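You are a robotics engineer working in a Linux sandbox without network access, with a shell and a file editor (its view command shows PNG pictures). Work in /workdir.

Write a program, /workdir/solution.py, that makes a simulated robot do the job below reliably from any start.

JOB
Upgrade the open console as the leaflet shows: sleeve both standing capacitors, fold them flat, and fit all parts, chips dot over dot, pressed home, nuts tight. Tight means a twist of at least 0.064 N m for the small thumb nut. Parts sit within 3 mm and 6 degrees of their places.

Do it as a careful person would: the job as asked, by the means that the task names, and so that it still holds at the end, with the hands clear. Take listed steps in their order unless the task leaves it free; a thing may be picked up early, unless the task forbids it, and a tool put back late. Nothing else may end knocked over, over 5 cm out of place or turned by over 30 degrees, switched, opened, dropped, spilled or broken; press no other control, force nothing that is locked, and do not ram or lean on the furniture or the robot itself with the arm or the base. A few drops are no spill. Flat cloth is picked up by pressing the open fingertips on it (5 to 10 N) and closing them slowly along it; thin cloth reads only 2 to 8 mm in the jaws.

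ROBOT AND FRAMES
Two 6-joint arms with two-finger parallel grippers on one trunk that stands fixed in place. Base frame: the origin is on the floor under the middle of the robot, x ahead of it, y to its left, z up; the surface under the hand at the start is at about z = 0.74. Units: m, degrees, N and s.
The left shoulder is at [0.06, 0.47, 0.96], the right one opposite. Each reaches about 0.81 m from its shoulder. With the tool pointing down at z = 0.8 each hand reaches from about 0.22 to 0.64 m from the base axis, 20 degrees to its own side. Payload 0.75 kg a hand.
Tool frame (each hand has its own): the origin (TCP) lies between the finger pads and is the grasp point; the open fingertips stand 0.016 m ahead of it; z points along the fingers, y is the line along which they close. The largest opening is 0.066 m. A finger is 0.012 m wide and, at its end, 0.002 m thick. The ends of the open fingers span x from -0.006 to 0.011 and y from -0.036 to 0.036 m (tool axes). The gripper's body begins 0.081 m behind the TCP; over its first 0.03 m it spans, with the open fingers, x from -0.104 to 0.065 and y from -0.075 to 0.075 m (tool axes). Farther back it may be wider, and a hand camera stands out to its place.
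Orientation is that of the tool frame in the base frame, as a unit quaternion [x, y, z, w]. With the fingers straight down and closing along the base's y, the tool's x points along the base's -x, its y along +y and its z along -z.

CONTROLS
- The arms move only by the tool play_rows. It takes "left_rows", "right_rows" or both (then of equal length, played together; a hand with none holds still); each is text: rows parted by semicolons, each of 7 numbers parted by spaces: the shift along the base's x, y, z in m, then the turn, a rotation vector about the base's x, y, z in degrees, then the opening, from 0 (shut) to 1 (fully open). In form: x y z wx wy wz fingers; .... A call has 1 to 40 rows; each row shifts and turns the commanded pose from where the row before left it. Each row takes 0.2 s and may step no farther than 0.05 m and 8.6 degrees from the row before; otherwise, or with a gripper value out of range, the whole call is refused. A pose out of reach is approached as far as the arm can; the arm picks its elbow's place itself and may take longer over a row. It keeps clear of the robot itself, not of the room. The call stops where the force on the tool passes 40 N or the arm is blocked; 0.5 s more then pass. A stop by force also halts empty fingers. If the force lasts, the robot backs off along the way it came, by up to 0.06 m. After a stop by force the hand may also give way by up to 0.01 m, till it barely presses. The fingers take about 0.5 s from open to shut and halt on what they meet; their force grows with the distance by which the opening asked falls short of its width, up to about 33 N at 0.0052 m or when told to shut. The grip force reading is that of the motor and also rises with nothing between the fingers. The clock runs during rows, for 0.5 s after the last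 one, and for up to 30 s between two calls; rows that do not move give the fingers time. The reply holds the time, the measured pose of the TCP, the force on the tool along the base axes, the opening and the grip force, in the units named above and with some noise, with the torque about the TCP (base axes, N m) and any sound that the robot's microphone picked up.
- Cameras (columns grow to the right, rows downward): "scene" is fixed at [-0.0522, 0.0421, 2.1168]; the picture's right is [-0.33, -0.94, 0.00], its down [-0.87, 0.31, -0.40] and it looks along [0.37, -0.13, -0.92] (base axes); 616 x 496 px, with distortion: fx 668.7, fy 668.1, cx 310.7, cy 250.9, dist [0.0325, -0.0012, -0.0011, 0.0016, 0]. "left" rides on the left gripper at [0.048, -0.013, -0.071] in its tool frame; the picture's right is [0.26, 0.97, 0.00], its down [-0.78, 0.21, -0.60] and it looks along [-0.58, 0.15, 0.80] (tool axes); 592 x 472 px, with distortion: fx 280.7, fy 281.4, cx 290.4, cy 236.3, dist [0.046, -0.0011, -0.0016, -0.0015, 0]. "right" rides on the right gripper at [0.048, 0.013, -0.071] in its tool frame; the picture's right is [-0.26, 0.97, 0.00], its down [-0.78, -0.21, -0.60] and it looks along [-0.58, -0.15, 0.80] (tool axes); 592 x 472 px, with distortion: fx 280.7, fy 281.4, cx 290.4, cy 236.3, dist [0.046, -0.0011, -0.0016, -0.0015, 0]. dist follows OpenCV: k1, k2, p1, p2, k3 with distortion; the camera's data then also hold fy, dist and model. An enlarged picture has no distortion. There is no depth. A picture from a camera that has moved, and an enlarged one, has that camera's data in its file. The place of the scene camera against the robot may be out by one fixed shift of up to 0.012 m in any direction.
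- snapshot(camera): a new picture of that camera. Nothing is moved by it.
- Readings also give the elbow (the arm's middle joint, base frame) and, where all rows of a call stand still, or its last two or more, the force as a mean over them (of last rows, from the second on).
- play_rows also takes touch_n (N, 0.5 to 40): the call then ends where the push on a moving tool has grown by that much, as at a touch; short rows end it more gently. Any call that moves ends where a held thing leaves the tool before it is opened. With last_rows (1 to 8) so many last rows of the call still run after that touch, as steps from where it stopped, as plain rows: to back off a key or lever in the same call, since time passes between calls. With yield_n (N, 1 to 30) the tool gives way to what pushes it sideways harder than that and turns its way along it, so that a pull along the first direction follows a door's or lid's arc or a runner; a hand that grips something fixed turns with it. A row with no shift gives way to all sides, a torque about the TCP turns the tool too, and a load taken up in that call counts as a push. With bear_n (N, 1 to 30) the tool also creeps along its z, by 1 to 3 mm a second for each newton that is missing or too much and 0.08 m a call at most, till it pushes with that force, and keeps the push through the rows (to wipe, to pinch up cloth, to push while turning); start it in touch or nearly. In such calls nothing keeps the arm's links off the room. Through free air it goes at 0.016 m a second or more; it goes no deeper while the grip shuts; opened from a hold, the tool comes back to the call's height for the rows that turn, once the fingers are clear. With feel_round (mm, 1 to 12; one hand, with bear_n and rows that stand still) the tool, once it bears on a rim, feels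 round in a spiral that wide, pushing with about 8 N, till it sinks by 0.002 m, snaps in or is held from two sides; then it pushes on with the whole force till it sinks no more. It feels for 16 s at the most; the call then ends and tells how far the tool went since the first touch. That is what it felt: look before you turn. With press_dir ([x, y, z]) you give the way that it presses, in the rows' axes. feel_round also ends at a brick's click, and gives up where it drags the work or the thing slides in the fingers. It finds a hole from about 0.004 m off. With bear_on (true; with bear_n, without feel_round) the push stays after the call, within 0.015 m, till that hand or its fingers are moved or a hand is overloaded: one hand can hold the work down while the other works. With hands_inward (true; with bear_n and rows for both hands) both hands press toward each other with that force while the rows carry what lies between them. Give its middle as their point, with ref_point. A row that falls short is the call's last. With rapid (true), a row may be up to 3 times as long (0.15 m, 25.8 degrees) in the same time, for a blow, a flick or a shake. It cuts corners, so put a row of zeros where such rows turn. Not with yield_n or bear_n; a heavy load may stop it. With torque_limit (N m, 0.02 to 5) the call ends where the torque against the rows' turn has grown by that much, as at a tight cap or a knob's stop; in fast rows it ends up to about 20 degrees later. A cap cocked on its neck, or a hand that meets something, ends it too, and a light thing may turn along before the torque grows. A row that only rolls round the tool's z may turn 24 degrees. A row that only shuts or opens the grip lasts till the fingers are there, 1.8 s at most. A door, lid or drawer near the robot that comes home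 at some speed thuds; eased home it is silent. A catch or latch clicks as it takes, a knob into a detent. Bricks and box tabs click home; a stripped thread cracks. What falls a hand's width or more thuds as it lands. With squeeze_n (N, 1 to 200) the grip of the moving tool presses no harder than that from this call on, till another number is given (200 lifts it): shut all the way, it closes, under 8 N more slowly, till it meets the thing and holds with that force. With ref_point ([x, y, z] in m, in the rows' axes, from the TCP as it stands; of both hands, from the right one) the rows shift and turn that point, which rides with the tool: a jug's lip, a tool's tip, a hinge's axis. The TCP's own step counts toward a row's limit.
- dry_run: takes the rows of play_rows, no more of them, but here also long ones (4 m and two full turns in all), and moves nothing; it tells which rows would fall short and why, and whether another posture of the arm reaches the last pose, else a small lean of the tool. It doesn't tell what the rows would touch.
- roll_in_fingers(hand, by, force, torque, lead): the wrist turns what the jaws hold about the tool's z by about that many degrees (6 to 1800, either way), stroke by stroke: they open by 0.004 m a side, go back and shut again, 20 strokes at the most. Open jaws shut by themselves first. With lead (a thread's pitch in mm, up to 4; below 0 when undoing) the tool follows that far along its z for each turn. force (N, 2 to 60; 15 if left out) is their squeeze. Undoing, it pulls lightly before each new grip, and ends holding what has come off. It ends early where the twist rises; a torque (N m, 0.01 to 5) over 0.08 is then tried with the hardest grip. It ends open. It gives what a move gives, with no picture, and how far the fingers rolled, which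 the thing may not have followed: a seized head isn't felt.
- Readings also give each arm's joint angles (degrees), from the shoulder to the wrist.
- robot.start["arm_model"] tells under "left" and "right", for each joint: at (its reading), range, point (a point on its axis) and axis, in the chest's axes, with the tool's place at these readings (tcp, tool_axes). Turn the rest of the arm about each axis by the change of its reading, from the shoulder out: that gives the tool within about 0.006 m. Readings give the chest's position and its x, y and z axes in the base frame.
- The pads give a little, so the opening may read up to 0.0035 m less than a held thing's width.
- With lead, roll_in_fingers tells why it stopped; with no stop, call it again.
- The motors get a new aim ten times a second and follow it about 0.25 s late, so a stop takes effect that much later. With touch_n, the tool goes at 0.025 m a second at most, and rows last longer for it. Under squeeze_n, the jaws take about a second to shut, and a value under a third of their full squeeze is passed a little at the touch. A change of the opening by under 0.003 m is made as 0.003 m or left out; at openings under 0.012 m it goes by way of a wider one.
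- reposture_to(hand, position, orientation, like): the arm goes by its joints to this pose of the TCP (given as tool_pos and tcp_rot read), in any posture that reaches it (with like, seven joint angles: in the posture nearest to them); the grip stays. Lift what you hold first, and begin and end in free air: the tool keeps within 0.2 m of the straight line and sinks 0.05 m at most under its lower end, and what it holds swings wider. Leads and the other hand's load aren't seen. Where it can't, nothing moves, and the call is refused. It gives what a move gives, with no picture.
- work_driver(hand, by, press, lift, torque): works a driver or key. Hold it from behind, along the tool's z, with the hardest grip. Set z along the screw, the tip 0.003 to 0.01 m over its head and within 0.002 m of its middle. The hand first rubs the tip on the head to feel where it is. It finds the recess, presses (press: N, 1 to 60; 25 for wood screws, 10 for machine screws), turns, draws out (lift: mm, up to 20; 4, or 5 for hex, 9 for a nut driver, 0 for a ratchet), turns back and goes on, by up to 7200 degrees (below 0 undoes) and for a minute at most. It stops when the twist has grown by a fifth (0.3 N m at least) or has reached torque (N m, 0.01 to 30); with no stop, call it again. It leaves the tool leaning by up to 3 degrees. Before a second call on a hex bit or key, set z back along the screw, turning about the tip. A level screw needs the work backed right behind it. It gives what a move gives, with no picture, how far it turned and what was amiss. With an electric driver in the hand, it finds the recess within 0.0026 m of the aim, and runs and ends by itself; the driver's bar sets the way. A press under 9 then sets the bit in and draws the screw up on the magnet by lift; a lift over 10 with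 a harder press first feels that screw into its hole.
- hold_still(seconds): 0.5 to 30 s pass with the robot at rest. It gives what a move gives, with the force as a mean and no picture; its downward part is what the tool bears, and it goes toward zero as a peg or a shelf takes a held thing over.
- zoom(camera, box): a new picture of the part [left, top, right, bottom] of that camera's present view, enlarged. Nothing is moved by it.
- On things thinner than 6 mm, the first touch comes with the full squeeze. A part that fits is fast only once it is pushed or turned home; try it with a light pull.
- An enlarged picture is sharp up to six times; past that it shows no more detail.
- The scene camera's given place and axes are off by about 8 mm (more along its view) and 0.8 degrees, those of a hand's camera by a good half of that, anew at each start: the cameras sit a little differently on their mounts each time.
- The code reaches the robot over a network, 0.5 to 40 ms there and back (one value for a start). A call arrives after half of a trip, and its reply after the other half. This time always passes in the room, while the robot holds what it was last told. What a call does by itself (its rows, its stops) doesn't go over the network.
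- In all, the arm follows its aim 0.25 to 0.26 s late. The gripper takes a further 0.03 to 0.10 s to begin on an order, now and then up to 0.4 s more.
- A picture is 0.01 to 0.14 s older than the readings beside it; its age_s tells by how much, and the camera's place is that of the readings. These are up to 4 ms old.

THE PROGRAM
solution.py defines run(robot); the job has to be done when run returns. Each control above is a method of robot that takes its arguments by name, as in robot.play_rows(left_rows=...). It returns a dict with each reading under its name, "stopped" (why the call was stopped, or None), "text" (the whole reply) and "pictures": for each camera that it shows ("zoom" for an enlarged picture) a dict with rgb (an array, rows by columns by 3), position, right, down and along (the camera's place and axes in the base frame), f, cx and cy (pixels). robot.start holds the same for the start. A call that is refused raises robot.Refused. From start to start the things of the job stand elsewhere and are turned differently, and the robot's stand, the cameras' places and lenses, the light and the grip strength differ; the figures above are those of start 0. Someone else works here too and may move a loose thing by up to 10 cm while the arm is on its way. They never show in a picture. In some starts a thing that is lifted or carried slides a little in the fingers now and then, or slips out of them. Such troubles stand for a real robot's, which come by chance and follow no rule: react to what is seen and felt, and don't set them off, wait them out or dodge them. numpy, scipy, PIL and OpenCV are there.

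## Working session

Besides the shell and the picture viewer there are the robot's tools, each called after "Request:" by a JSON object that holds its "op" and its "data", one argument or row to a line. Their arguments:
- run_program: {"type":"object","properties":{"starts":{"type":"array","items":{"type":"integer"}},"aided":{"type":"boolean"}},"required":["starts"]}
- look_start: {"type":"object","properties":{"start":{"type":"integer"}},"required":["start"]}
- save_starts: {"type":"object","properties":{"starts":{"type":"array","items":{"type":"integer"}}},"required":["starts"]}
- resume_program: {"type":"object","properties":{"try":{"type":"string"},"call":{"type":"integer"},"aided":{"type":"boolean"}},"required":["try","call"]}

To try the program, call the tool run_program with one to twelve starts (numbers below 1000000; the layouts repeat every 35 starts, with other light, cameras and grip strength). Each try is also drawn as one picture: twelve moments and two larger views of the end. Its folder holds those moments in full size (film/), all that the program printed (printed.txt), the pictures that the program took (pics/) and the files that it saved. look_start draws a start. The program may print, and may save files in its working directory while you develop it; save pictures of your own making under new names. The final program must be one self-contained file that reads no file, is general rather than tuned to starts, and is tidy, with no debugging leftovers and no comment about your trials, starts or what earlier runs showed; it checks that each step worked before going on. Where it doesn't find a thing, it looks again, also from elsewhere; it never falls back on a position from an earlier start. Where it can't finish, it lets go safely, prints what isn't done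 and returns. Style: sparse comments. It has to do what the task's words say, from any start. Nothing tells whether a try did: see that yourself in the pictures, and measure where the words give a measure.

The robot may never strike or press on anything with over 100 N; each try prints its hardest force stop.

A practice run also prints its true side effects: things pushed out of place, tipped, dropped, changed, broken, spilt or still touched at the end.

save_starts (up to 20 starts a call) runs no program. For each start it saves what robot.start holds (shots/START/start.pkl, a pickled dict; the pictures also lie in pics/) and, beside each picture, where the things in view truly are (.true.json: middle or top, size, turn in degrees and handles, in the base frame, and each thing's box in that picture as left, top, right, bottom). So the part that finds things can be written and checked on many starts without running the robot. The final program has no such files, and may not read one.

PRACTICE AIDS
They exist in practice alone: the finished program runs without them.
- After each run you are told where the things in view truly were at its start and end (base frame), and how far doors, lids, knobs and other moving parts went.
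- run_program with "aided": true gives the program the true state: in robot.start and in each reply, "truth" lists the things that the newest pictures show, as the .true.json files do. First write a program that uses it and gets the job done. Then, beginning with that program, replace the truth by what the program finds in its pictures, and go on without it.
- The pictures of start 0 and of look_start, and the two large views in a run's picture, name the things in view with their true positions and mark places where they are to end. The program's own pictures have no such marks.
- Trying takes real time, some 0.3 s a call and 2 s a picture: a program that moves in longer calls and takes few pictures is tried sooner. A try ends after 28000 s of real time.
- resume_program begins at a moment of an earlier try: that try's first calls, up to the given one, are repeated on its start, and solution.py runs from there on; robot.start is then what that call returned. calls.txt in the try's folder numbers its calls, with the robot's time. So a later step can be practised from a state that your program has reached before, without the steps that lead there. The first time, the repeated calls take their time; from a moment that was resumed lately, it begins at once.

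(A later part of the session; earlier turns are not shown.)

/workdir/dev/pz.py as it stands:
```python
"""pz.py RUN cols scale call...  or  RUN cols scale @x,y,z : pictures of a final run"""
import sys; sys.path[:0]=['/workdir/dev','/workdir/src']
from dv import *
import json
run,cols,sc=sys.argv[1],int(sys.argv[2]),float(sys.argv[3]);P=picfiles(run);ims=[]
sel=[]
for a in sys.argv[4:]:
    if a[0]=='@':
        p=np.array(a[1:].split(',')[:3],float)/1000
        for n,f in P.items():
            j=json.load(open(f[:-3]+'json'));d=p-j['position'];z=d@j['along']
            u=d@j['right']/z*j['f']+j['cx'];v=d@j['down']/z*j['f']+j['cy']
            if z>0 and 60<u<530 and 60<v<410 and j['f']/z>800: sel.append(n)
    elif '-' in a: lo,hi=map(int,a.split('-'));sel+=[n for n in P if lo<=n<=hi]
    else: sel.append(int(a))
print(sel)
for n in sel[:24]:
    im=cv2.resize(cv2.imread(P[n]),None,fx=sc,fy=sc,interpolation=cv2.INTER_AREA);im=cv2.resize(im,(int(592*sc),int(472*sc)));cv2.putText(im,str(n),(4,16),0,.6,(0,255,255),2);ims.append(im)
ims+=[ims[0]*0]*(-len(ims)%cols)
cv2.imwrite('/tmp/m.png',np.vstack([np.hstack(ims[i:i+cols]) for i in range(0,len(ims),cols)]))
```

Request:
{"op": "run_program", "data": {
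  "starts": [439,440,443,445,455,457,459,461,463,466,469,472]
}}

```text
start 439: the program ran to its end; ended at 1460 s after 1024 calls; force stops 0; side effects: none; picture: runs/024_start439/film.png
truly, at the start (base frame, m): open console middle [0.475, -0.05, 0.766], turned -90.0 degrees; shrink sleeve middle [0.392, 0.151, 0.749], turned 6.0 degrees; shrink sleeve middle [0.348, 0.285, 0.749], turned 4.0 degrees; nylon spacer middle [0.33, 0.054, 0.751], turned 39.0 degrees; heat sink middle [0.506, 0.133, 0.757], turned -179.0 degrees; cartridge guide middle [0.555, -0.26, 0.758], turned -90.0 degrees; static memory chip middle [0.435, 0.164, 0.755], turned 1.0 degrees; static memory chip middle [0.508, 0.303, 0.754], turned -43.0 degrees; boot chip middle [0.591, 0.303, 0.754], turned 65.0 degrees; upgrade card middle [0.316, -0.322, 0.758], turned 4.0 degrees; small thumb nut middle [0.462, -0.272, 0.751], turned -90.0 degrees; small thumb nut middle [0.285, -0.396, 0.747], turned 160.0 degrees; graphics chip middle [0.519, -0.256, 0.749], turned 100.0 degrees; modulator lid middle [0.52, 0.245, 0.757], turned -90.0 degrees; jack block middle [0.33, -0.46, 0.753], turned 116.0 degrees; standing blue capacitor middle [0.477, 0.034, 0.785], turned to 0.0 degrees (shut 0.0, open 90.0)
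truly, at the end (base frame, m): open console middle [0.471, -0.051, 0.766], turned -90.0 degrees; shrink sleeve middle [0.457, 0.033, 0.772], turned -90.0 degrees; shrink sleeve middle [0.455, 0.001, 0.772], turned -90.0 degrees; nylon spacer middle [0.467, -0.031, 0.771], turned 120.0 degrees; heat sink middle [0.529, 0.001, 0.78], turned -90.0 degrees; cartridge guide middle [0.527, -0.074, 0.778], turned -90.0 degrees; static memory chip middle [0.415, 0.033, 0.77], turned -90.0 degrees; boot chip middle [0.415, -0.079, 0.77], turned -90.0 degrees; upgrade card middle [0.467, -0.076, 0.774], turned -90.0 degrees; small thumb nut middle [0.467, -0.031, 0.785], turned 103.0 degrees; small thumb nut middle [0.467, -0.121, 0.785], turned -12.0 degrees; graphics chip middle [0.467, -0.076, 0.783], turned -90.0 degrees; modulator lid middle [0.513, 0.051, 0.784], turned 90.0 degrees; jack block middle [0.511, -0.16, 0.781], turned -90.0 degrees
truly, parts that move: standing blue capacitor turns from 0 (shut) to 90 (open) degrees: 0 at the start, -0.1 to 90 on the way, 90 at the end; standing brown capacitor turns from 0 (shut) to 90 (open) degrees: 0 at the start, -0.1 to 90 on the way, 90 at the end
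  255 s  The sleeve is fitted.
  317 s  The sleeve is fitted.
  434 s  The boot chip is fitted.
  460 s  Held up: the memory chip has slid too far
  541 s  The memory chip is fitted.
  608 s  The memory chip is fitted.
  660 s  The spacer is fitted.
  703 s  The spacer is fitted.
  758 s  The upgrade card is fitted.
  958 s  The thumb nut is fitted.
 1182 s  The thumb nut is fitted.
 1235 s  The graphics chip is fitted.
 1281 s  The modulator lid is fitted.
 1346 s  The heat sink is fitted.
 1403 s  The jack block is fitted.
 1448 s  The cartridge guide is fitted.
The console is upgraded.

start 440: the program ran to its end; ended at 1771 s after 1171 calls; force stops 0; side effects: none; picture: runs/024_start440/film.png
truly, at the start (base frame, m): open console middle [0.475, -0.05, 0.766], turned -90.0 degrees; shrink sleeve middle [0.269, 0.163, 0.744], turned 149.0 degrees; shrink sleeve middle [0.323, 0.205, 0.749], turned -11.0 degrees; nylon spacer middle [0.525, -0.205, 0.751], turned -103.0 degrees; nylon spacer middle [0.375, -0.289, 0.751], turned -70.0 degrees; heat sink middle [0.493, 0.148, 0.757], turned 167.0 degrees; cartridge guide middle [0.555, -0.26, 0.758], turned -90.0 degrees; static memory chip middle [0.54, 0.131, 0.749], turned -25.0 degrees; static memory chip middle [0.451, 0.347, 0.744], turned -153.0 degrees; boot chip middle [0.631, 0.197, 0.744], turned 76.0 degrees; upgrade card middle [0.356, -0.319, 0.754], turned -156.0 degrees; small thumb nut middle [0.521, -0.281, 0.751], turned -130.0 degrees; small thumb nut middle [0.577, -0.334, 0.751], turned -66.0 degrees; graphics chip middle [0.276, -0.239, 0.744], turned 140.0 degrees; modulator lid middle [0.52, 0.245, 0.757], turned -90.0 degrees; jack block middle [0.307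, -0.413, 0.757], turned 135.0 degrees
truly, at the end (base frame, m): open console middle [0.471, -0.051, 0.766], turned -90.0 degrees; shrink sleeve middle [0.455, 0.001, 0.772], turned -90.0 degrees; shrink sleeve middle [0.456, 0.033, 0.772], turned -90.0 degrees; nylon spacer middle [0.467, -0.031, 0.771], turned -60.0 degrees; nylon spacer middle [0.468, -0.121, 0.771], turned 108.0 degrees; heat sink middle [0.529, 0.001, 0.78], turned -90.0 degrees; cartridge guide middle [0.527, -0.075, 0.778], turned -90.0 degrees; static memory chip middle [0.415, 0.032, 0.77], turned -90.0 degrees; boot chip middle [0.415, -0.08, 0.77], turned -90.0 degrees; upgrade card middle [0.467, -0.076, 0.774], turned -90.0 degrees; small thumb nut middle [0.467, -0.121, 0.785], turned 28.0 degrees; small thumb nut middle [0.467, -0.031, 0.785], turned -31.0 degrees; graphics chip middle [0.467, -0.076, 0.783], turned -90.0 degrees; modulator lid middle [0.512, 0.051, 0.784], turned -90.0 degrees; jack block middle [0.511, -0.16, 0.781], turned -90.0 degrees
  370 s  The sleeve is fitted.
  426 s  The sleeve is fitted.
  472 s  Held up: the boot chip does not lie as it seemed to
  699 s  The boot chip is fitted.
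  743 s  The memory chip is fitted.
  809 s  The memory chip is fitted.
  862 s  The spacer is fitted.
  952 s  The spacer is fitted.
 1009 s  The upgrade card is fitted.
 1226 s  The thumb nut is fitted.
 1442 s  Held up: stopped in row 4 (right hand): the held thing left the tool; the commanded pose is now the measured one
 1470 s  The thumb nut is fitted.
 1515 s  The graphics chip is fitted.
 1569 s  The modulator lid is fitted.
 1620 s  The heat sink is fitted.
 1712 s  The jack block is fitted.
 1759 s  The cartridge guide is fitted.
The console is upgraded.

start 443: the program ran to its end; ended at 2026 s after 1318 calls; force stops 1, the hardest at 40 N; side effects: none; picture: runs/024_start443/film.png
truly, at the start (base frame, m): open console middle [0.505, -0.031, 0.767], turned -168.0 degrees; shrink sleeve middle [0.528, 0.149, 0.749], turned 24.0 degrees; shrink sleeve middle [0.594, 0.21, 0.749], turned 40.0 degrees; nylon spacer middle [0.371, -0.218, 0.751], turned 140.0 degrees; nylon spacer middle [0.346, -0.299, 0.746], turned 171.0 degrees; heat sink middle [0.581, 0.135, 0.757], turned 8.0 degrees; cartridge guide middle [0.605, -0.26, 0.758], turned -90.0 degrees; static memory chip middle [0.323, 0.012, 0.744], turned 161.0 degrees; static memory chip middle [0.4, 0.334, 0.744], turned -164.0 degrees; boot chip middle [0.443, 0.213, 0.749], turned -1.0 degrees; upgrade card middle [0.471, -0.259, 0.761], turned -106.0 degrees; small thumb nut middle [0.398, -0.28, 0.751], turned 132.0 degrees; small thumb nut middle [0.528, -0.386, 0.751], turned -143.0 degrees; graphics chip middle [0.54, -0.255, 0.757], turned -90.0 degrees; modulator lid middle [0.57, 0.245, 0.757], turned -90.0 degrees; jack block middle [0.374, -0.453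, 0.753], turned -132.0 degrees
truly, at the end (base frame, m): open console middle [0.483, -0.117, 0.767], turned -165.0 degrees; shrink sleeve middle [0.56, -0.08, 0.773], turned -165.0 degrees; shrink sleeve middle [0.529, -0.09, 0.773], turned 15.0 degrees; heat sink middle [0.548, -0.159, 0.781], turned -165.0 degrees; cartridge guide middle [0.475, -0.177, 0.78], turned -165.0 degrees; static memory chip middle [0.497, -0.055, 0.771], turned -165.0 degrees; static memory chip middle [0.549, -0.041, 0.771], turned -165.0 degrees; boot chip middle [0.441, -0.07, 0.772], turned -165.0 degrees; upgrade card middle [0.458, -0.12, 0.776], turned -165.0 degrees; small thumb nut middle [0.501, -0.108, 0.786], turned -44.0 degrees; small thumb nut middle [0.414, -0.132, 0.787], turned 119.0 degrees; graphics chip middle [0.458, -0.12, 0.785], turned -165.0 degrees; modulator lid middle [0.592, -0.131, 0.784], turned 15.0 degrees; jack block middle [0.388, -0.184, 0.783], turned -165.0 degrees
  227 s  Held up: the memory chip lies the other way round
  390 s  Held up: the sleeve does not lie as it seemed to
  458 s  The sleeve is fitted.
  467 s  Held up: the sleeve does not lie as it seemed to
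  540 s  The sleeve is fitted.
  589 s  Held up: the boot chip does not lie as it seemed to
  625 s  Held up: the console is not where it was
  712 s  The boot chip is fitted.
  824 s  The memory chip is fitted.
  950 s  The memory chip is fitted.
  976 s  Held up: stopped in row 1 (right hand): the force on the tool passed its limit at 40 N (the readings are from after the stop); the commanded pose is now the measured one
 1039 s  The spacer is fitted.
 1049 s  Held up: the spacer does not lie as it seemed to
 1103 s  The spacer is fitted.
 1108 s  Held up: the upgrade card does not lie as it seemed to
 1166 s  The upgrade card is fitted.
 1175 s  Held up: the thumb nut does not lie as it seemed to
 1315 s  Held up: the console is not where it was
 1442 s  The thumb nut is fitted.
 1670 s  The thumb nut is fitted.
 1714 s  The graphics chip is fitted.
 1724 s  Held up: the modulator lid does not lie as it seemed to
 1808 s  The modulator lid is fitted.
 1821 s  Held up: the heat sink does not lie as it seemed to
 1916 s  The heat sink is fitted.
 1962 s  The jack block is fitted.
 2013 s  The cartridge guide is fitted.
The console is upgraded.

start 445: the program ran to its end; ended at 1826 s after 1226 calls; force stops 0; side effects: none; picture: runs/024_start445/film.png
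truly, at the start (base frame, m): open console middle [0.487, -0.012, 0.766], turned 92.0 degrees; shrink sleeve middle [0.277, 0.096, 0.744], turned -66.0 degrees; shrink sleeve middle [0.518, 0.321, 0.744], turned -20.0 degrees; nylon spacer middle [0.339, 0.048, 0.751], turned -2.0 degrees; nylon spacer middle [0.496, -0.322, 0.751], turned 20.0 degrees; heat sink middle [0.476, 0.167, 0.757], turned -15.0 degrees; cartridge guide middle [0.543, -0.261, 0.758], turned 127.0 degrees; static memory chip middle [0.282, 0.046, 0.744], turned -47.0 degrees; static memory chip middle [0.36, 0.349, 0.744], turned -76.0 degrees; boot chip middle [0.617, 0.193, 0.744], turned -92.0 degrees; upgrade card middle [0.437, -0.274, 0.756], turned -106.0 degrees; small thumb nut middle [0.369, -0.279, 0.751], turned 60.0 degrees; small thumb nut middle [0.32, -0.377, 0.751], turned 43.0 degrees; graphics chip middle [0.278, -0.269, 0.744], turned -90.0 degrees; modulator lid middle [0.52, 0.245, 0.757], turned -90.0 degrees; jack block middle [0.568, -0.347, 0.758], turned -153.0 degrees
truly, at the end (base frame, m): open console middle [0.484, -0.012, 0.766], turned 91.0 degrees; shrink sleeve middle [0.5, -0.096, 0.772], turned -89.0 degrees; shrink sleeve middle [0.499, -0.064, 0.772], turned 91.0 degrees; nylon spacer middle [0.488, -0.032, 0.771], turned -88.0 degrees; heat sink middle [0.427, -0.065, 0.78], turned -89.0 degrees; cartridge guide middle [0.428, 0.011, 0.778], turned -89.0 degrees; static memory chip middle [0.542, -0.095, 0.77], turned 91.0 degrees; static memory chip middle [0.541, -0.041, 0.77], turned 91.0 degrees; boot chip middle [0.54, 0.017, 0.77], turned 91.0 degrees; upgrade card middle [0.488, 0.013, 0.774], turned 91.0 degrees; small thumb nut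 middle [0.489, -0.032, 0.785], turned -119.0 degrees; small thumb nut middle [0.487, 0.058, 0.785], turned 108.0 degrees; graphics chip middle [0.488, 0.013, 0.783], turned 91.0 degrees; modulator lid middle [0.444, -0.115, 0.784], turned -89.0 degrees; jack block middle [0.443, 0.096, 0.781], turned 90.0 degrees
  312 s  The sleeve is fitted.
  405 s  The sleeve is fitted.
  546 s  The boot chip is fitted.
  680 s  The memory chip is fitted.
  745 s  The memory chip is fitted.
  796 s  The spacer is fitted.
  852 s  The spacer is fitted.
  929 s  The upgrade card is fitted.
  943 s  Held up: the thumb nut has gone
 1152 s  The thumb nut is fitted.
 1176 s  Held up: out of reach
 1427 s  The thumb nut is fitted.
 1476 s  The graphics chip is fitted.
 1486 s  Held up: out of reach
 1504 s  Held up: the modulator lid does not lie as it seemed to
 1569 s  The modulator lid is fitted.
 1659 s  The heat sink is fitted.
 1755 s  The jack block is fitted.
 1810 s  The cartridge guide is fitted.
The console is upgraded.

start 455: the program ran to its end; ended at 1768 s after 1206 calls; force stops 0; side effects: none; picture: runs/024_start455/film.png
truly, at the start (base frame, m): open console middle [0.434, -0.07, 0.766], turned 89.0 degrees; shrink sleeve middle [0.279, -0.048, 0.744], turned -118.0 degrees; shrink sleeve middle [0.33, 0.32, 0.744], turned -16.0 degrees; nylon spacer middle [0.568, -0.175, 0.751], turned -127.0 degrees; nylon spacer middle [0.587, -0.331, 0.751], turned -92.0 degrees; heat sink middle [0.475, 0.166, 0.757], turned 139.0 degrees; cartridge guide middle [0.555, -0.26, 0.758], turned -90.0 degrees; static memory chip middle [0.368, 0.156, 0.749], turned -117.0 degrees; static memory chip middle [0.534, 0.364, 0.744], turned 52.0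 degrees; boot chip middle [0.592, 0.186, 0.753], turned -4.0 degrees; upgrade card middle [0.42, -0.285, 0.761], turned -90.0 degrees; small thumb nut middle [0.328, -0.261, 0.751], turned -75.0 degrees; small thumb nut middle [0.417, -0.473, 0.747], turned 93.0 degrees; graphics chip middle [0.49, -0.255, 0.757], turned -90.0 degrees; modulator lid middle [0.52, 0.245, 0.757], turned -90.0 degrees; jack block middle [0.573, -0.448, 0.753], turned 150.0 degrees
truly, at the end (base frame, m): open console middle [0.431, -0.072, 0.766], turned 87.0 degrees; shrink sleeve middle [0.441, -0.157, 0.772], turned 87.0 degrees; shrink sleeve middle [0.443, -0.125, 0.772], turned 87.0 degrees; heat sink middle [0.37, -0.12, 0.78], turned -93.0 degrees; cartridge guide middle [0.377, -0.044, 0.778], turned 87.0 degrees; static memory chip middle [0.482, -0.159, 0.77], turned 87.0 degrees; static memory chip middle [0.485, -0.105, 0.77], turned 87.0 degrees; boot chip middle [0.488, -0.047, 0.77], turned 87.0 degrees; upgrade card middle [0.436, -0.047, 0.774], turned 87.0 degrees; small thumb nut middle [0.434, -0.092, 0.785], turned 87.0 degrees; small thumb nut middle [0.439, -0.002, 0.785], turned 161.0 degrees; graphics chip middle [0.436, -0.047, 0.783], turned 87.0 degrees; modulator lid middle [0.383, -0.171, 0.784], turned -93.0 degrees; jack block middle [0.397, 0.039, 0.781], turned 87.0 degrees; standing blue capacitor middle [0.437, -0.156, 0.773], turned to 90.0 degrees (shut 0.0, open 90.0); standing brown capacitor middle [0.438, -0.124, 0.773], turned to 90.0 degrees (shut 0.0, open 90.0)
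truly, parts that move: standing blue capacitor turns from 0 (shut) to 90 (open) degrees: 90 at the start, 90 to 90 on the way, 90 at the end; standing brown capacitor turns from 0 (shut) to 90 (open) degrees: 90 at the start, 90 to 90 on the way, 90 at the end
  329 s  The sleeve is fitted.
  390 s  The sleeve is fitted.
  440 s  Held up: the boot chip does not lie as it seemed to
  571 s  The boot chip is fitted.
  692 s  The memory chip is fitted.
  840 s  The memory chip is fitted.
  888 s  The spacer is fitted.
  936 s  The spacer is fitted.
  985 s  The upgrade card is fitted.
 1192 s  The thumb nut is fitted.
 1402 s  The thumb nut is fitted.
 1452 s  The graphics chip is fitted.
 1464 s  Held up: OpenCV(4.12.0) /io/opencv/modules/imgproc/src/imgwarp.cpp:1703: error: (-215:Assertion failed) !_map1.empty() in function 'remap'

 1551 s  The modulator lid is fitted.
 1648 s  The heat sink is fitted.
 1705 s  The jack block is fitted.
 1755 s  The cartridge guide is fitted.
The console is upgraded.

start 457: the program ran to its end; ended at 1643 s after 1127 calls; force stops 0; side effects: none; picture: runs/024_start457/film.png
truly, at the start (base frame, m): open console middle [0.525, -0.05, 0.766], turned -90.0 degrees; shrink sleeve middle [0.319, 0.096, 0.744], turned 84.0 degrees; shrink sleeve middle [0.462, 0.35, 0.744], turned 124.0 degrees; nylon spacer middle [0.337, 0.061, 0.746], turned -63.0 degrees; nylon spacer middle [0.531, -0.32, 0.751], turned -38.0 degrees; heat sink middle [0.506, 0.16, 0.757], turned -158.0 degrees; cartridge guide middle [0.605, -0.26, 0.758], turned -90.0 degrees; static memory chip middle [0.332, 0.144, 0.744], turned -116.0 degrees; static memory chip middle [0.631, 0.174, 0.749], turned 178.0 degrees; boot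 chip middle [0.482, 0.269, 0.749], turned 124.0 degrees; upgrade card middle [0.476, -0.266, 0.761], turned -117.0 degrees; small thumb nut middle [0.366, -0.326, 0.751], turned 18.0 degrees; small thumb nut middle [0.397, -0.435, 0.747], turned -168.0 degrees; graphics chip middle [0.33, -0.242, 0.744], turned 102.0 degrees; modulator lid middle [0.57, 0.245, 0.757], turned -90.0 degrees; jack block middle [0.599, -0.464, 0.753], turned -33.0 degrees
truly, at the end (base frame, m): open console middle [0.496, -0.068, 0.766], turned -93.0 degrees; shrink sleeve middle [0.483, -0.015, 0.772], turned -93.0 degrees; shrink sleeve middle [0.485, 0.017, 0.772], turned -93.0 degrees; nylon spacer middle [0.493, -0.047, 0.771], turned -9.0 degrees; heat sink middle [0.557, -0.019, 0.78], turned -94.0 degrees; cartridge guide middle [0.551, -0.094, 0.778], turned -93.0 degrees; static memory chip middle [0.442, -0.035, 0.77], turned -93.0 degrees; static memory chip middle [0.444, 0.019, 0.77], turned -93.0 degrees; boot chip middle [0.439, -0.093, 0.77], turned -93.0 degrees; upgrade card middle [0.491, -0.093, 0.774], turned -93.0 degrees; small thumb nut middle [0.489, -0.138, 0.785], turned 116.0 degrees; small thumb nut middle [0.493, -0.048, 0.785], turned -168.0 degrees; graphics chip middle [0.491, -0.093, 0.783], turned -93.0 degrees; modulator lid middle [0.543, 0.032, 0.784], turned -93.0 degrees; jack block middle [0.531, -0.179, 0.781], turned -93.0 degrees
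  341 s  The sleeve is fitted.
  426 s  The sleeve is fitted.
  580 s  The boot chip is fitted.
  690 s  The memory chip is fitted.
  767 s  The memory chip is fitted.
  819 s  The spacer is fitted.
  872 s  The spacer is fitted.
  913 s  The upgrade card is fitted.
 1120 s  The thumb nut is fitted.
 1349 s  The thumb nut is fitted.
 1422 s  The graphics chip is fitted.
 1470 s  The modulator lid is fitted.
 1537 s  The heat sink is fitted.
 1592 s  The jack block is fitted.
 1631 s  The cartridge guide is fitted.
The console is upgraded.

start 459: the program ran to its end; ended at 2098 s after 1381 calls; force stops 0; side effects: none; picture: runs/024_start459/film.png
truly, at the start (base frame, m): open console middle [0.472, -0.07, 0.766], turned 95.0 degrees; shrink sleeve middle [0.295, 0.104, 0.744], turned -94.0 degrees; shrink sleeve middle [0.358, 0.232, 0.749], turned 17.0 degrees; nylon spacer middle [0.323, 0.025, 0.751], turned 3.0 degrees; nylon spacer middle [0.316, -0.346, 0.751], turned -47.0 degrees; heat sink middle [0.584, 0.105, 0.757], turned 85.0 degrees; cartridge guide middle [0.555, -0.31, 0.758], turned -90.0 degrees; static memory chip middle [0.486, 0.114, 0.749], turned 163.0 degrees; static memory chip middle [0.279, 0.248, 0.744], turned 63.0 degrees; boot chip middle [0.571, 0.29, 0.744], turned -159.0 degrees; upgrade card middle [0.453, -0.314, 0.753], turned 107.0 degrees; small thumb nut middle [0.295, -0.38, 0.747], turned 88.0 degrees; small thumb nut middle [0.529, -0.48, 0.747], turned 177.0 degrees; graphics chip middle [0.29, -0.306, 0.751], turned 147.0 degrees; modulator lid middle [0.52, 0.195, 0.757], turned -90.0 degrees; jack block middle [0.464, -0.42, 0.758], turned -149.0 degrees
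truly, at the end (base frame, m): open console middle [0.458, -0.06, 0.766], turned 93.0 degrees; shrink sleeve middle [0.478, -0.143, 0.772], turned -87.0 degrees; shrink sleeve middle [0.477, -0.111, 0.772], turned 93.0 degrees; nylon spacer middle [0.463, -0.079, 0.771], turned 165.0 degrees; heat sink middle [0.402, -0.115, 0.78], turned -87.0 degrees; cartridge guide middle [0.401, -0.038, 0.778], turned 93.0 degrees; static memory chip middle [0.515, -0.087, 0.77], turned 93.0 degrees; static memory chip middle [0.518, -0.141, 0.77], turned 92.0 degrees; upgrade card middle [0.461, -0.035, 0.774], turned 93.0 degrees; small thumb nut middle [0.463, -0.08, 0.785], turned -58.0 degrees; small thumb nut middle [0.459, 0.01, 0.785], turned -98.0 degrees; graphics chip middle [0.461, -0.035, 0.783], turned 93.0 degrees; modulator lid middle [0.42, -0.164, 0.784], turned 93.0 degrees; jack block middle [0.413, 0.047, 0.781], turned 93.0 degrees; standing blue capacitor middle [0.472, -0.143, 0.773], turned to 90.0 degrees (shut 0.0, open 90.0)
truly, parts that move: standing blue capacitor turns from 0 (shut) to 90 (open) degrees: 90 at the start, 90 to 90 on the way, 90 at the end
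  497 s  The sleeve is fitted.
  558 s  The sleeve is fitted.
  765 s  The boot chip is fitted.
  892 s  The memory chip is fitted.
  956 s  Held up: the memory chip lies the other way round
 1034 s  The memory chip is fitted.
 1086 s  The spacer is fitted.
 1139 s  The spacer is fitted.
 1144 s  Held up: the upgrade card does not lie as it seemed to
 1203 s  The upgrade card is fitted.
 1211 s  Held up: the thumb nut does not lie as it seemed to
 1427 s  The thumb nut is fitted.
 1731 s  The thumb nut is fitted.
 1801 s  The graphics chip is fitted.
 1896 s  The modulator lid is fitted.
 1984 s  The heat sink is fitted.
 2030 s  The jack block is fitted.
 2084 s  The cartridge guide is fitted.
The console is upgraded.

start 461: the program ran to its end; ended at 1723 s after 1160 calls; force stops 0; side effects: none; picture: runs/024_start461/film.png
truly, at the start (base frame, m): open console middle [0.475, -0.1, 0.766], turned -90.0 degrees; shrink sleeve middle [0.299, 0.106, 0.744], turned -75.0 degrees; shrink sleeve middle [0.54, 0.138, 0.749], turned 5.0 degrees; nylon spacer middle [0.418, -0.256, 0.751], turned 176.0 degrees; nylon spacer middle [0.525, -0.364, 0.751], turned -162.0 degrees; heat sink middle [0.576, 0.092, 0.757], turned 158.0 degrees; cartridge guide middle [0.555, -0.31, 0.758], turned -90.0 degrees; static memory chip middle [0.463, 0.095, 0.749], turned -26.0 degrees; static memory chip middle [0.448, 0.152, 0.749], turned 52.0 degrees; boot chip middle [0.328, 0.186, 0.75], turned -163.0 degrees; upgrade card middle [0.42, -0.335, 0.761], turned -90.0 degrees; small thumb nut middle [0.47, -0.368, 0.751], turned -155.0 degrees; small thumb nut middle [0.389, -0.509, 0.747], turned 31.0 degrees; graphics chip middle [0.277,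 -0.32, 0.744], turned -85.0 degrees; modulator lid middle [0.52, 0.195, 0.757], turned -90.0 degrees; jack block middle [0.453, -0.512, 0.753], turned -150.0 degrees
truly, at the end (base frame, m): open console middle [0.462, -0.106, 0.766], turned -85.0 degrees; shrink sleeve middle [0.442, -0.056, 0.772], turned 95.0 degrees; shrink sleeve middle [0.44, -0.024, 0.772], turned 95.0 degrees; nylon spacer middle [0.457, -0.086, 0.771], turned 46.0 degrees; heat sink middle [0.515, -0.05, 0.78], turned 95.0 degrees; cartridge guide middle [0.52, -0.125, 0.778], turned 95.0 degrees; static memory chip middle [0.399, -0.027, 0.77], turned -85.0 degrees; static memory chip middle [0.404, -0.081, 0.77], turned -85.0 degrees; boot chip middle [0.409, -0.139, 0.77], turned -85.0 degrees; upgrade card middle [0.46, -0.132, 0.774], turned -85.0 degrees; small thumb nut middle [0.456, -0.087, 0.785], turned -87.0 degrees; small thumb nut middle [0.464, -0.176, 0.785], turned 110.0 degrees; graphics chip middle [0.46, -0.132, 0.783], turned -85.0 degrees; modulator lid middle [0.495, -0.001, 0.784], turned -85.0 degrees; jack block middle [0.511, -0.211, 0.781], turned -85.0 degrees
  362 s  The sleeve is fitted.
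  464 s  The sleeve is fitted.
  552 s  The boot chip is fitted.
  620 s  The memory chip is fitted.
  684 s  The memory chip is fitted.
  768 s  The spacer is fitted.
  814 s  The spacer is fitted.
  862 s  The upgrade card is fitted.
  904 s  Held up: stopped in row 10 (right hand): the held thing left the tool; the commanded pose is now the measured one
 1098 s  The thumb nut is fitted.
 1326 s  The thumb nut is fitted.
 1454 s  The graphics chip is fitted.
 1498 s  The modulator lid is fitted.
 1568 s  The heat sink is fitted.
 1643 s  The jack block is fitted.
 1652 s  Held up: the cartridge guide does not lie as it seemed to
 1711 s  The cartridge guide is fitted.
The console is upgraded.

start 463: the program ran to its end; ended at 1494 s after 1030 calls; force stops 0; side effects: none; picture: runs/024_start463/film.png
truly, at the start (base frame, m): open console middle [0.425, -0.05, 0.766], turned -90.0 degrees; shrink sleeve middle [0.354, 0.143, 0.749], turned -7.0 degrees; nylon spacer middle [0.545, -0.146, 0.751], turned 59.0 degrees; nylon spacer middle [0.265, -0.294, 0.751], turned 86.0 degrees; heat sink middle [0.488, 0.142, 0.757], turned 88.0 degrees; cartridge guide middle [0.505, -0.26, 0.758], turned -90.0 degrees; static memory chip middle [0.411, 0.144, 0.749], turned -153.0 degrees; static memory chip middle [0.286, 0.351, 0.744], turned -129.0 degrees; boot chip middle [0.354, 0.285, 0.749], turned 85.0 degrees; upgrade card middle [0.37, -0.285, 0.761], turned -90.0 degrees; small thumb nut middle [0.304, -0.311, 0.751], turned 105.0 degrees; small thumb nut middle [0.378, -0.395, 0.751], turned 145.0 degrees; graphics chip middle [0.44, -0.255, 0.757], turned -90.0 degrees; modulator lid middle [0.47, 0.245, 0.757], turned -90.0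 degrees; jack block middle [0.507, -0.371, 0.754], turned -38.0 degrees; standing blue capacitor middle [0.427, 0.034, 0.785], turned to 0.0 degrees (shut 0.0, open 90.0)
truly, at the end (base frame, m): open console middle [0.425, -0.049, 0.766], turned -89.0 degrees; shrink sleeve middle [0.41, 0.003, 0.772], turned -89.0 degrees; shrink sleeve middle [0.409, 0.035, 0.772], turned 91.0 degrees; nylon spacer middle [0.422, -0.119, 0.771], turned -164.0 degrees; heat sink middle [0.483, 0.004, 0.78], turned 90.0 degrees; cartridge guide middle [0.482, -0.071, 0.778], turned 91.0 degrees; static memory chip middle [0.368, 0.035, 0.77], turned -89.0 degrees; static memory chip middle [0.369, -0.019, 0.77], turned -89.0 degrees; boot chip middle [0.37, -0.077, 0.77], turned -89.0 degrees; upgrade card middle [0.422, -0.074, 0.774], turned -89.0 degrees; small thumb nut middle [0.422, -0.119, 0.785], turned 166.0 degrees; small thumb nut middle [0.421, -0.029, 0.785], turned 45.0 degrees; graphics chip middle [0.422, -0.074, 0.783], turned -89.0 degrees; modulator lid middle [0.466, 0.054, 0.784], turned 91.0 degrees; jack block middle [0.467, -0.157, 0.781], turned -89.0 degrees; standing blue capacitor middle [0.413, 0.035, 0.773], turned to 90.0 degrees (shut 0.0, open 90.0)
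truly, parts that move: standing blue capacitor turns from 0 (shut) to 90 (open) degrees: 0 at the start, -0.6 to 90 on the way, 90 at the end; standing brown capacitor turns from 0 (shut) to 90 (open) degrees: 0 at the start, 0 to 90 on the way, 90 at the end
  303 s  The sleeve is fitted.
  365 s  The sleeve is fitted.
  471 s  The boot chip is fitted.
  516 s  The memory chip is fitted.
  580 s  The memory chip is fitted.
  634 s  The spacer is fitted.
  686 s  The spacer is fitted.
  729 s  The upgrade card is fitted.
  781 s  Held up: stopped in row 4 (right hand): the held thing left the tool; the commanded pose is now the measured one
  962 s  The thumb nut is fitted.
 1194 s  Held up: stopped in row 4 (right hand): the held thing left the tool; the commanded pose is now the measured one
 1228 s  The thumb nut is fitted.
 1268 s  The graphics chip is fitted.
 1319 s  The modulator lid is fitted.
 1373 s  The heat sink is fitted.
 1427 s  The jack block is fitted.
 1479 s  The cartridge guide is fitted.
The console is upgraded.

start 466: the program ran to its end; ended at 1528 s after 1071 calls; force stops 0; side effects: none; picture: runs/024_start466/film.png
truly, at the start (base frame, m): open console middle [0.475, -0.05, 0.766], turned -90.0 degrees; shrink sleeve middle [0.281, -0.033, 0.744], turned 134.0 degrees; shrink sleeve middle [0.426, 0.191, 0.749], turned -5.0 degrees; nylon spacer middle [0.368, 0.085, 0.751], turned -18.0 degrees; nylon spacer middle [0.593, -0.262, 0.751], turned 123.0 degrees; heat sink middle [0.502, 0.152, 0.757], turned 172.0 degrees; cartridge guide middle [0.555, -0.26, 0.758], turned -90.0 degrees; static memory chip middle [0.29, 0.143, 0.744], turned 58.0 degrees; static memory chip middle [0.316, 0.269, 0.753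], turned 169.0 degrees; boot chip middle [0.547, 0.336, 0.744], turned 118.0 degrees; upgrade card middle [0.42, -0.285, 0.761], turned -90.0 degrees; small thumb nut middle [0.361, -0.307, 0.751], turned 13.0 degrees; small thumb nut middle [0.328, -0.334, 0.751], turned 153.0 degrees; graphics chip middle [0.49, -0.255, 0.757], turned -90.0 degrees; modulator lid middle [0.52, 0.245, 0.757], turned -90.0 degrees; jack block middle [0.358, -0.431, 0.756], turned -11.0 degrees
truly, at the end (base frame, m): open console middle [0.47, -0.053, 0.766], turned -92.0 degrees; shrink sleeve middle [0.457, 0.0, 0.772], turned -92.0 degrees; shrink sleeve middle [0.456, 0.032, 0.772], turned -92.0 degrees; nylon spacer middle [0.466, -0.032, 0.771], turned 31.0 degrees; heat sink middle [0.53, -0.003, 0.78], turned -91.0 degrees; cartridge guide middle [0.525, -0.078, 0.778], turned -92.0 degrees; static memory chip middle [0.417, 0.033, 0.77], turned -92.0 degrees; static memory chip middle [0.415, -0.021, 0.77], turned -92.0 degrees; boot chip middle [0.413, -0.079, 0.77], turned -92.0 degrees; upgrade card middle [0.465, -0.077, 0.774], turned -92.0 degrees; small thumb nut middle [0.464, -0.122, 0.785], turned 30.0 degrees; small thumb nut middle [0.466, -0.032, 0.785], turned 162.0 degrees; graphics chip middle [0.465, -0.077, 0.783], turned -92.0 degrees; modulator lid middle [0.515, 0.048, 0.784], turned -92.0 degrees; jack block middle [0.506, -0.163, 0.781], turned -92.0 degrees
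  260 s  The sleeve is fitted.
  323 s  The sleeve is fitted.
  572 s  The boot chip is fitted.
  641 s  The memory chip is fitted.
  697 s  The memory chip is fitted.
  754 s  The spacer is fitted.
  802 s  The spacer is fitted.
  844 s  The upgrade card is fitted.
 1047 s  The thumb nut is fitted.
 1257 s  Held up: stopped in row 5 (right hand): the held thing left the tool; the commanded pose is now the measured one
 1285 s  The thumb nut is fitted.
 1325 s  The graphics chip is fitted.
 1371 s  The modulator lid is fitted.
 1418 s  The heat sink is fitted.
 1470 s  The jack block is fitted.
 1516 s  The cartridge guide is fitted.
The console is upgraded.

start 469: the program ran to its end; ended at 1524 s after 1061 calls; force stops 0; side effects: none; picture: runs/024_start469/film.png
truly, at the start (base frame, m): open console middle [0.525, -0.05, 0.766], turned -90.0 degrees; shrink sleeve middle [0.332, 0.089, 0.744], turned 140.0 degrees; shrink sleeve middle [0.578, 0.288, 0.749], turned 0.0 degrees; nylon spacer middle [0.344, -0.202, 0.746], turned -119.0 degrees; nylon spacer middle [0.349, -0.266, 0.746], turned 139.0 degrees; heat sink middle [0.318, 0.015, 0.752], turned -136.0 degrees; cartridge guide middle [0.598, -0.319, 0.758], turned -1.0 degrees; static memory chip middle [0.323, -0.045, 0.744], turned -12.0 degrees; static memory chip middle [0.345, 0.207, 0.744], turned -85.0 degrees; boot chip middle [0.45, 0.368, 0.744], turned 51.0 degrees; upgrade card middle [0.47, -0.285, 0.761], turned -90.0 degrees; small thumb nut middle [0.404, -0.288, 0.751], turned -44.0 degrees; small thumb nut middle [0.517, -0.385, 0.751], turned -156.0 degrees; graphics chip middle [0.578, -0.233, 0.749], turned 160.0 degrees; modulator lid middle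 [0.57, 0.245, 0.757], turned -90.0 degrees; jack block middle [0.515, -0.457, 0.753], turned -22.0 degrees
truly, at the end (base frame, m): open console middle [0.499, -0.072, 0.766], turned -93.0 degrees; shrink sleeve middle [0.485, -0.019, 0.772], turned -93.0 degrees; shrink sleeve middle [0.487, 0.013, 0.772], turned -93.0 degrees; heat sink middle [0.56, -0.023, 0.78], turned 87.0 degrees; cartridge guide middle [0.554, -0.099, 0.778], turned 87.0 degrees; static memory chip middle [0.447, 0.015, 0.77], turned -93.0 degrees; static memory chip middle [0.444, -0.039, 0.77], turned -93.0 degrees; boot chip middle [0.441, -0.097, 0.77], turned -93.0 degrees; upgrade card middle [0.493, -0.097, 0.774], turned -93.0 degrees; small thumb nut middle [0.496, -0.052, 0.785], turned 145.0 degrees; small thumb nut middle [0.491, -0.142, 0.785], turned -65.0 degrees; graphics chip middle [0.493, -0.097, 0.783], turned -93.0 degrees; modulator lid middle [0.546, 0.027, 0.784], turned -93.0 degrees; jack block middle [0.533, -0.183, 0.781], turned -93.0 degrees
  302 s  The sleeve is fitted.
  362 s  The sleeve is fitted.
  475 s  The boot chip is fitted.
  520 s  The memory chip is fitted.
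  596 s  The memory chip is fitted.
  654 s  The spacer is fitted.
  702 s  The spacer is fitted.
  744 s  The upgrade card is fitted.
  924 s  Held up: the console is not where it was
  965 s  The thumb nut is fitted.
 1013 s  Held up: stopped in row 31 (right hand): the held thing left the tool; the commanded pose is now the measured one
 1213 s  The thumb nut is fitted.
 1254 s  The graphics chip is fitted.
 1306 s  The modulator lid is fitted.
 1362 s  The heat sink is fitted.
 1372 s  Held up: the jack block does not lie as it seemed to
 1454 s  The jack block is fitted.
 1508 s  The cartridge guide is fitted.
The console is upgraded.

start 472: the program ran to its end; ended at 1558 s after 1095 calls; force stops 0; side effects: none; picture: runs/024_start472/film.png
truly, at the start (base frame, m): open console middle [0.475, -0.05, 0.766], turned -90.0 degrees; shrink sleeve middle [0.479, 0.145, 0.749], turned 6.0 degrees; shrink sleeve middle [0.622, 0.24, 0.744], turned -121.0 degrees; nylon spacer middle [0.351, 0.101, 0.751], turned 143.0 degrees; nylon spacer middle [0.355, -0.278, 0.751], turned -90.0 degrees; heat sink middle [0.561, 0.146, 0.757], turned 92.0 degrees; cartridge guide middle [0.521, -0.312, 0.758], turned -1.0 degrees; static memory chip middle [0.284, 0.137, 0.744], turned -140.0 degrees; static memory chip middle [0.581, 0.302, 0.752], turned 8.0 degrees; boot chip middle [0.477, 0.302, 0.752], turned -174.0 degrees; upgrade card middle [0.42, -0.285, 0.761], turned -90.0 degrees; small thumb nut middle [0.526, -0.272, 0.751], turned 143.0 degrees; small thumb nut middle [0.388, -0.421, 0.747], turned -138.0 degrees; graphics chip middle [0.49, -0.255, 0.757], turned -90.0 degrees; modulator lid middle [0.52, 0.245, 0.757],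 turned -90.0 degrees; jack block middle [0.567, -0.446, 0.749], turned -94.0 degrees
truly, at the end (base frame, m): open console middle [0.472, -0.05, 0.766], turned -92.0 degrees; shrink sleeve middle [0.459, 0.034, 0.772], turned -92.0 degrees; shrink sleeve middle [0.458, 0.002, 0.772], turned 88.0 degrees; nylon spacer middle [0.466, -0.12, 0.771], turned 83.0 degrees; heat sink middle [0.531, 0.0, 0.78], turned 88.0 degrees; cartridge guide middle [0.527, -0.075, 0.778], turned -92.0 degrees; static memory chip middle [0.417, -0.018, 0.77], turned -92.0 degrees; static memory chip middle [0.418, 0.036, 0.77], turned -92.0 degrees; boot chip middle [0.415, -0.076, 0.77], turned -92.0 degrees; upgrade card middle [0.467, -0.075, 0.774], turned -92.0 degrees; small thumb nut middle [0.465, -0.12, 0.785], turned -61.0 degrees; small thumb nut middle [0.468, -0.03, 0.785], turned -121.0 degrees; graphics chip middle [0.467, -0.075, 0.783], turned -92.0 degrees; modulator lid middle [0.517, 0.051, 0.784], turned 88.0 degrees; jack block middle [0.508, -0.16, 0.781], turned -92.0 degrees
  301 s  The sleeve is fitted.
  367 s  The sleeve is fitted.
  558 s  The boot chip is fitted.
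  627 s  The memory chip is fitted.
  684 s  The memory chip is fitted.
  732 s  The spacer is fitted.
  778 s  The spacer is fitted.
  819 s  The upgrade card is fitted.
 1033 s  The thumb nut is fitted.
 1248 s  Held up: stopped in row 5 (right hand): the held thing left the tool; the commanded pose is now the measured one
 1278 s  The thumb nut is fitted.
 1322 s  The graphics chip is fitted.
 1371 s  The modulator lid is fitted.
 1420 s  The heat sink is fitted.
 1496 s  The jack block is fitted.
 1546 s  The cartridge guide is fitted.
The console is upgraded.
```

```bash
cd /workdir; cmp solution.py old/solution_023.py && echo same
ls runs/024_start443/film; awk '$2>560 && $2<660' runs/024_start443/calls.txt | grep -v play_rows | head -40
```

```text
same
00_0s.png
01_52s.png
02_112s.png
03_161s.png
04_296s.png
05_458s.png
06_721s.png
07_946s.png
08_1166s.png
09_1362s.png
10_1674s.png
11_2026s.png
346 564.2 s hold_still
347 564.2 s zoom
349 567.7 s hold_still
350 567.8 s zoom
357 579.2 s hold_still
358 579.2 s zoom
361 589.3 s hold_still
362 589.4 s zoom
364 594.8 s hold_still
365 594.9 s zoom
367 602.8 s hold_still
368 602.8 s zoom
370 606.9 s hold_still
371 607.0 s zoom
379 622.0 s hold_still
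380 622.0 s zoom
381 622.4 s zoom
383 624.6 s hold_still
384 624.7 s zoom
385 625.0 s zoom
388 629.4 s reposture_to
391 637.2 s hold_still
392 637.2 s zoom
395 646.7 s hold_still
396 646.7 s zoom
404 656.5 s hold_still
405 656.5 s zoom
```

View /workdir/runs/024_start443/film.png

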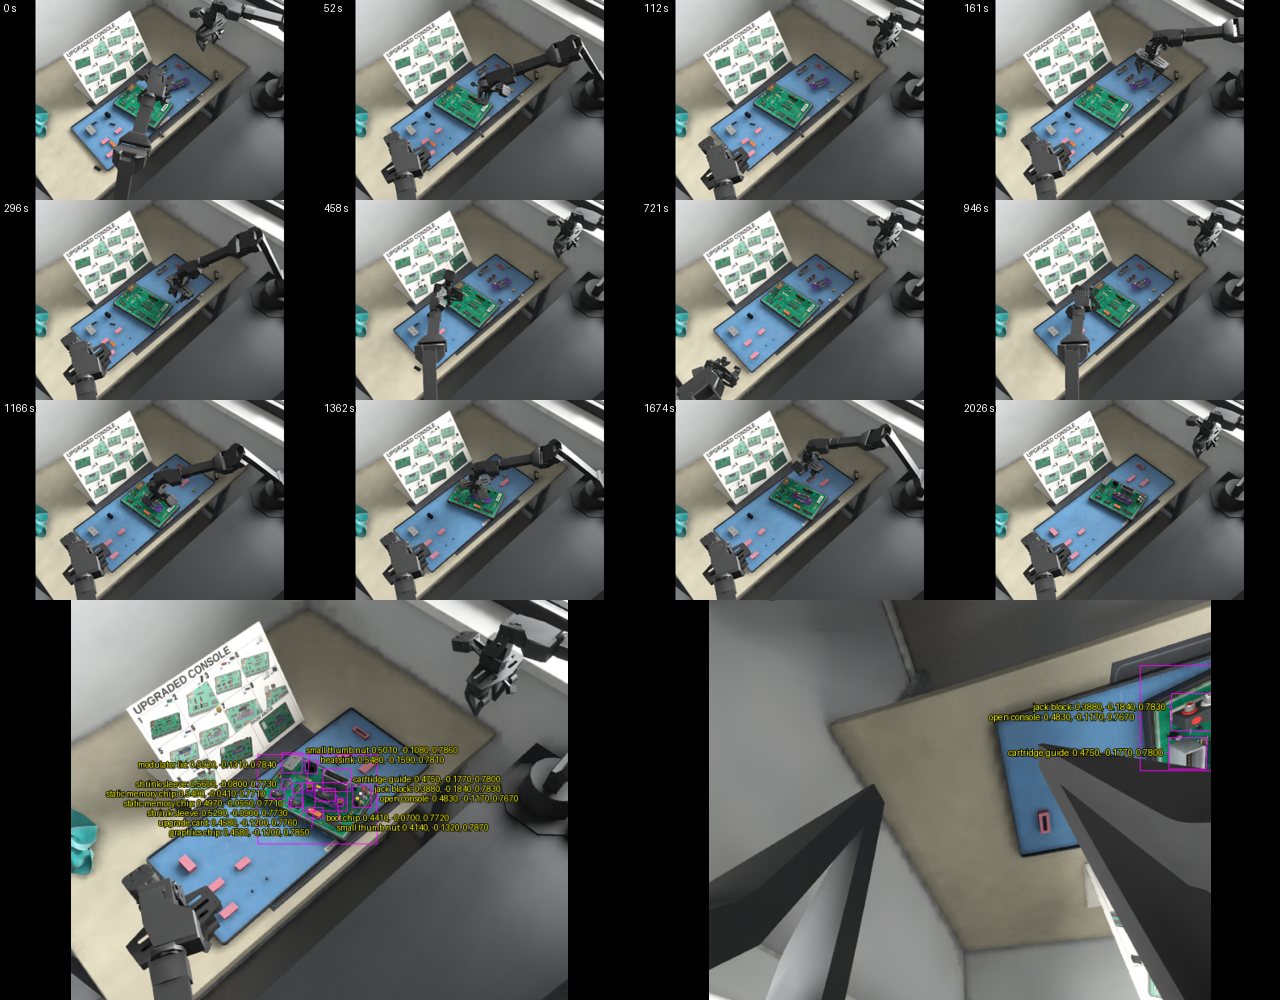

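```bash
cd /workdir; awk '$2>948 && $2<1000' runs/024_start443/calls.txt | tr '\n' ';'; echo; a=$(awk '$2>948{print $1; exit}' runs/024_start443/calls.txt); b=$(awk '$2>1000{print $1; exit}' runs/024_start443/calls.txt); python3 dev/pz.py 024_start443 3 0.7 $a-$b; ls runs/024_start443/pics | wc -l
```

```text
605 949.2 s play_rows;606 950.5 s play_rows;607 957.4 s play_rows;608 960.9 s play_rows;609 961.9 s hold_still;610 962.0 s zoom;611 965.7 s play_rows;612 966.8 s hold_still;613 966.8 s zoom;614 967.8 s play_rows;615 968.8 s play_rows;616 969.8 s play_rows;617 970.7 s play_rows;618 975.6 s play_rows;619 976.5 s play_rows;620 977.6 s play_rows;621 979.2 s play_rows;622 980.0 s reposture_to;623 982.8 s play_rows;624 983.9 s hold_still;625 983.9 s zoom;626 988.1 s play_rows;627 989.1 s hold_still;628 989.2 s zoom;629 997.9 s play_rows;630 999.0 s hold_still;631 999.0 s zoom;
[610, 613, 625, 628, 631]
490
```

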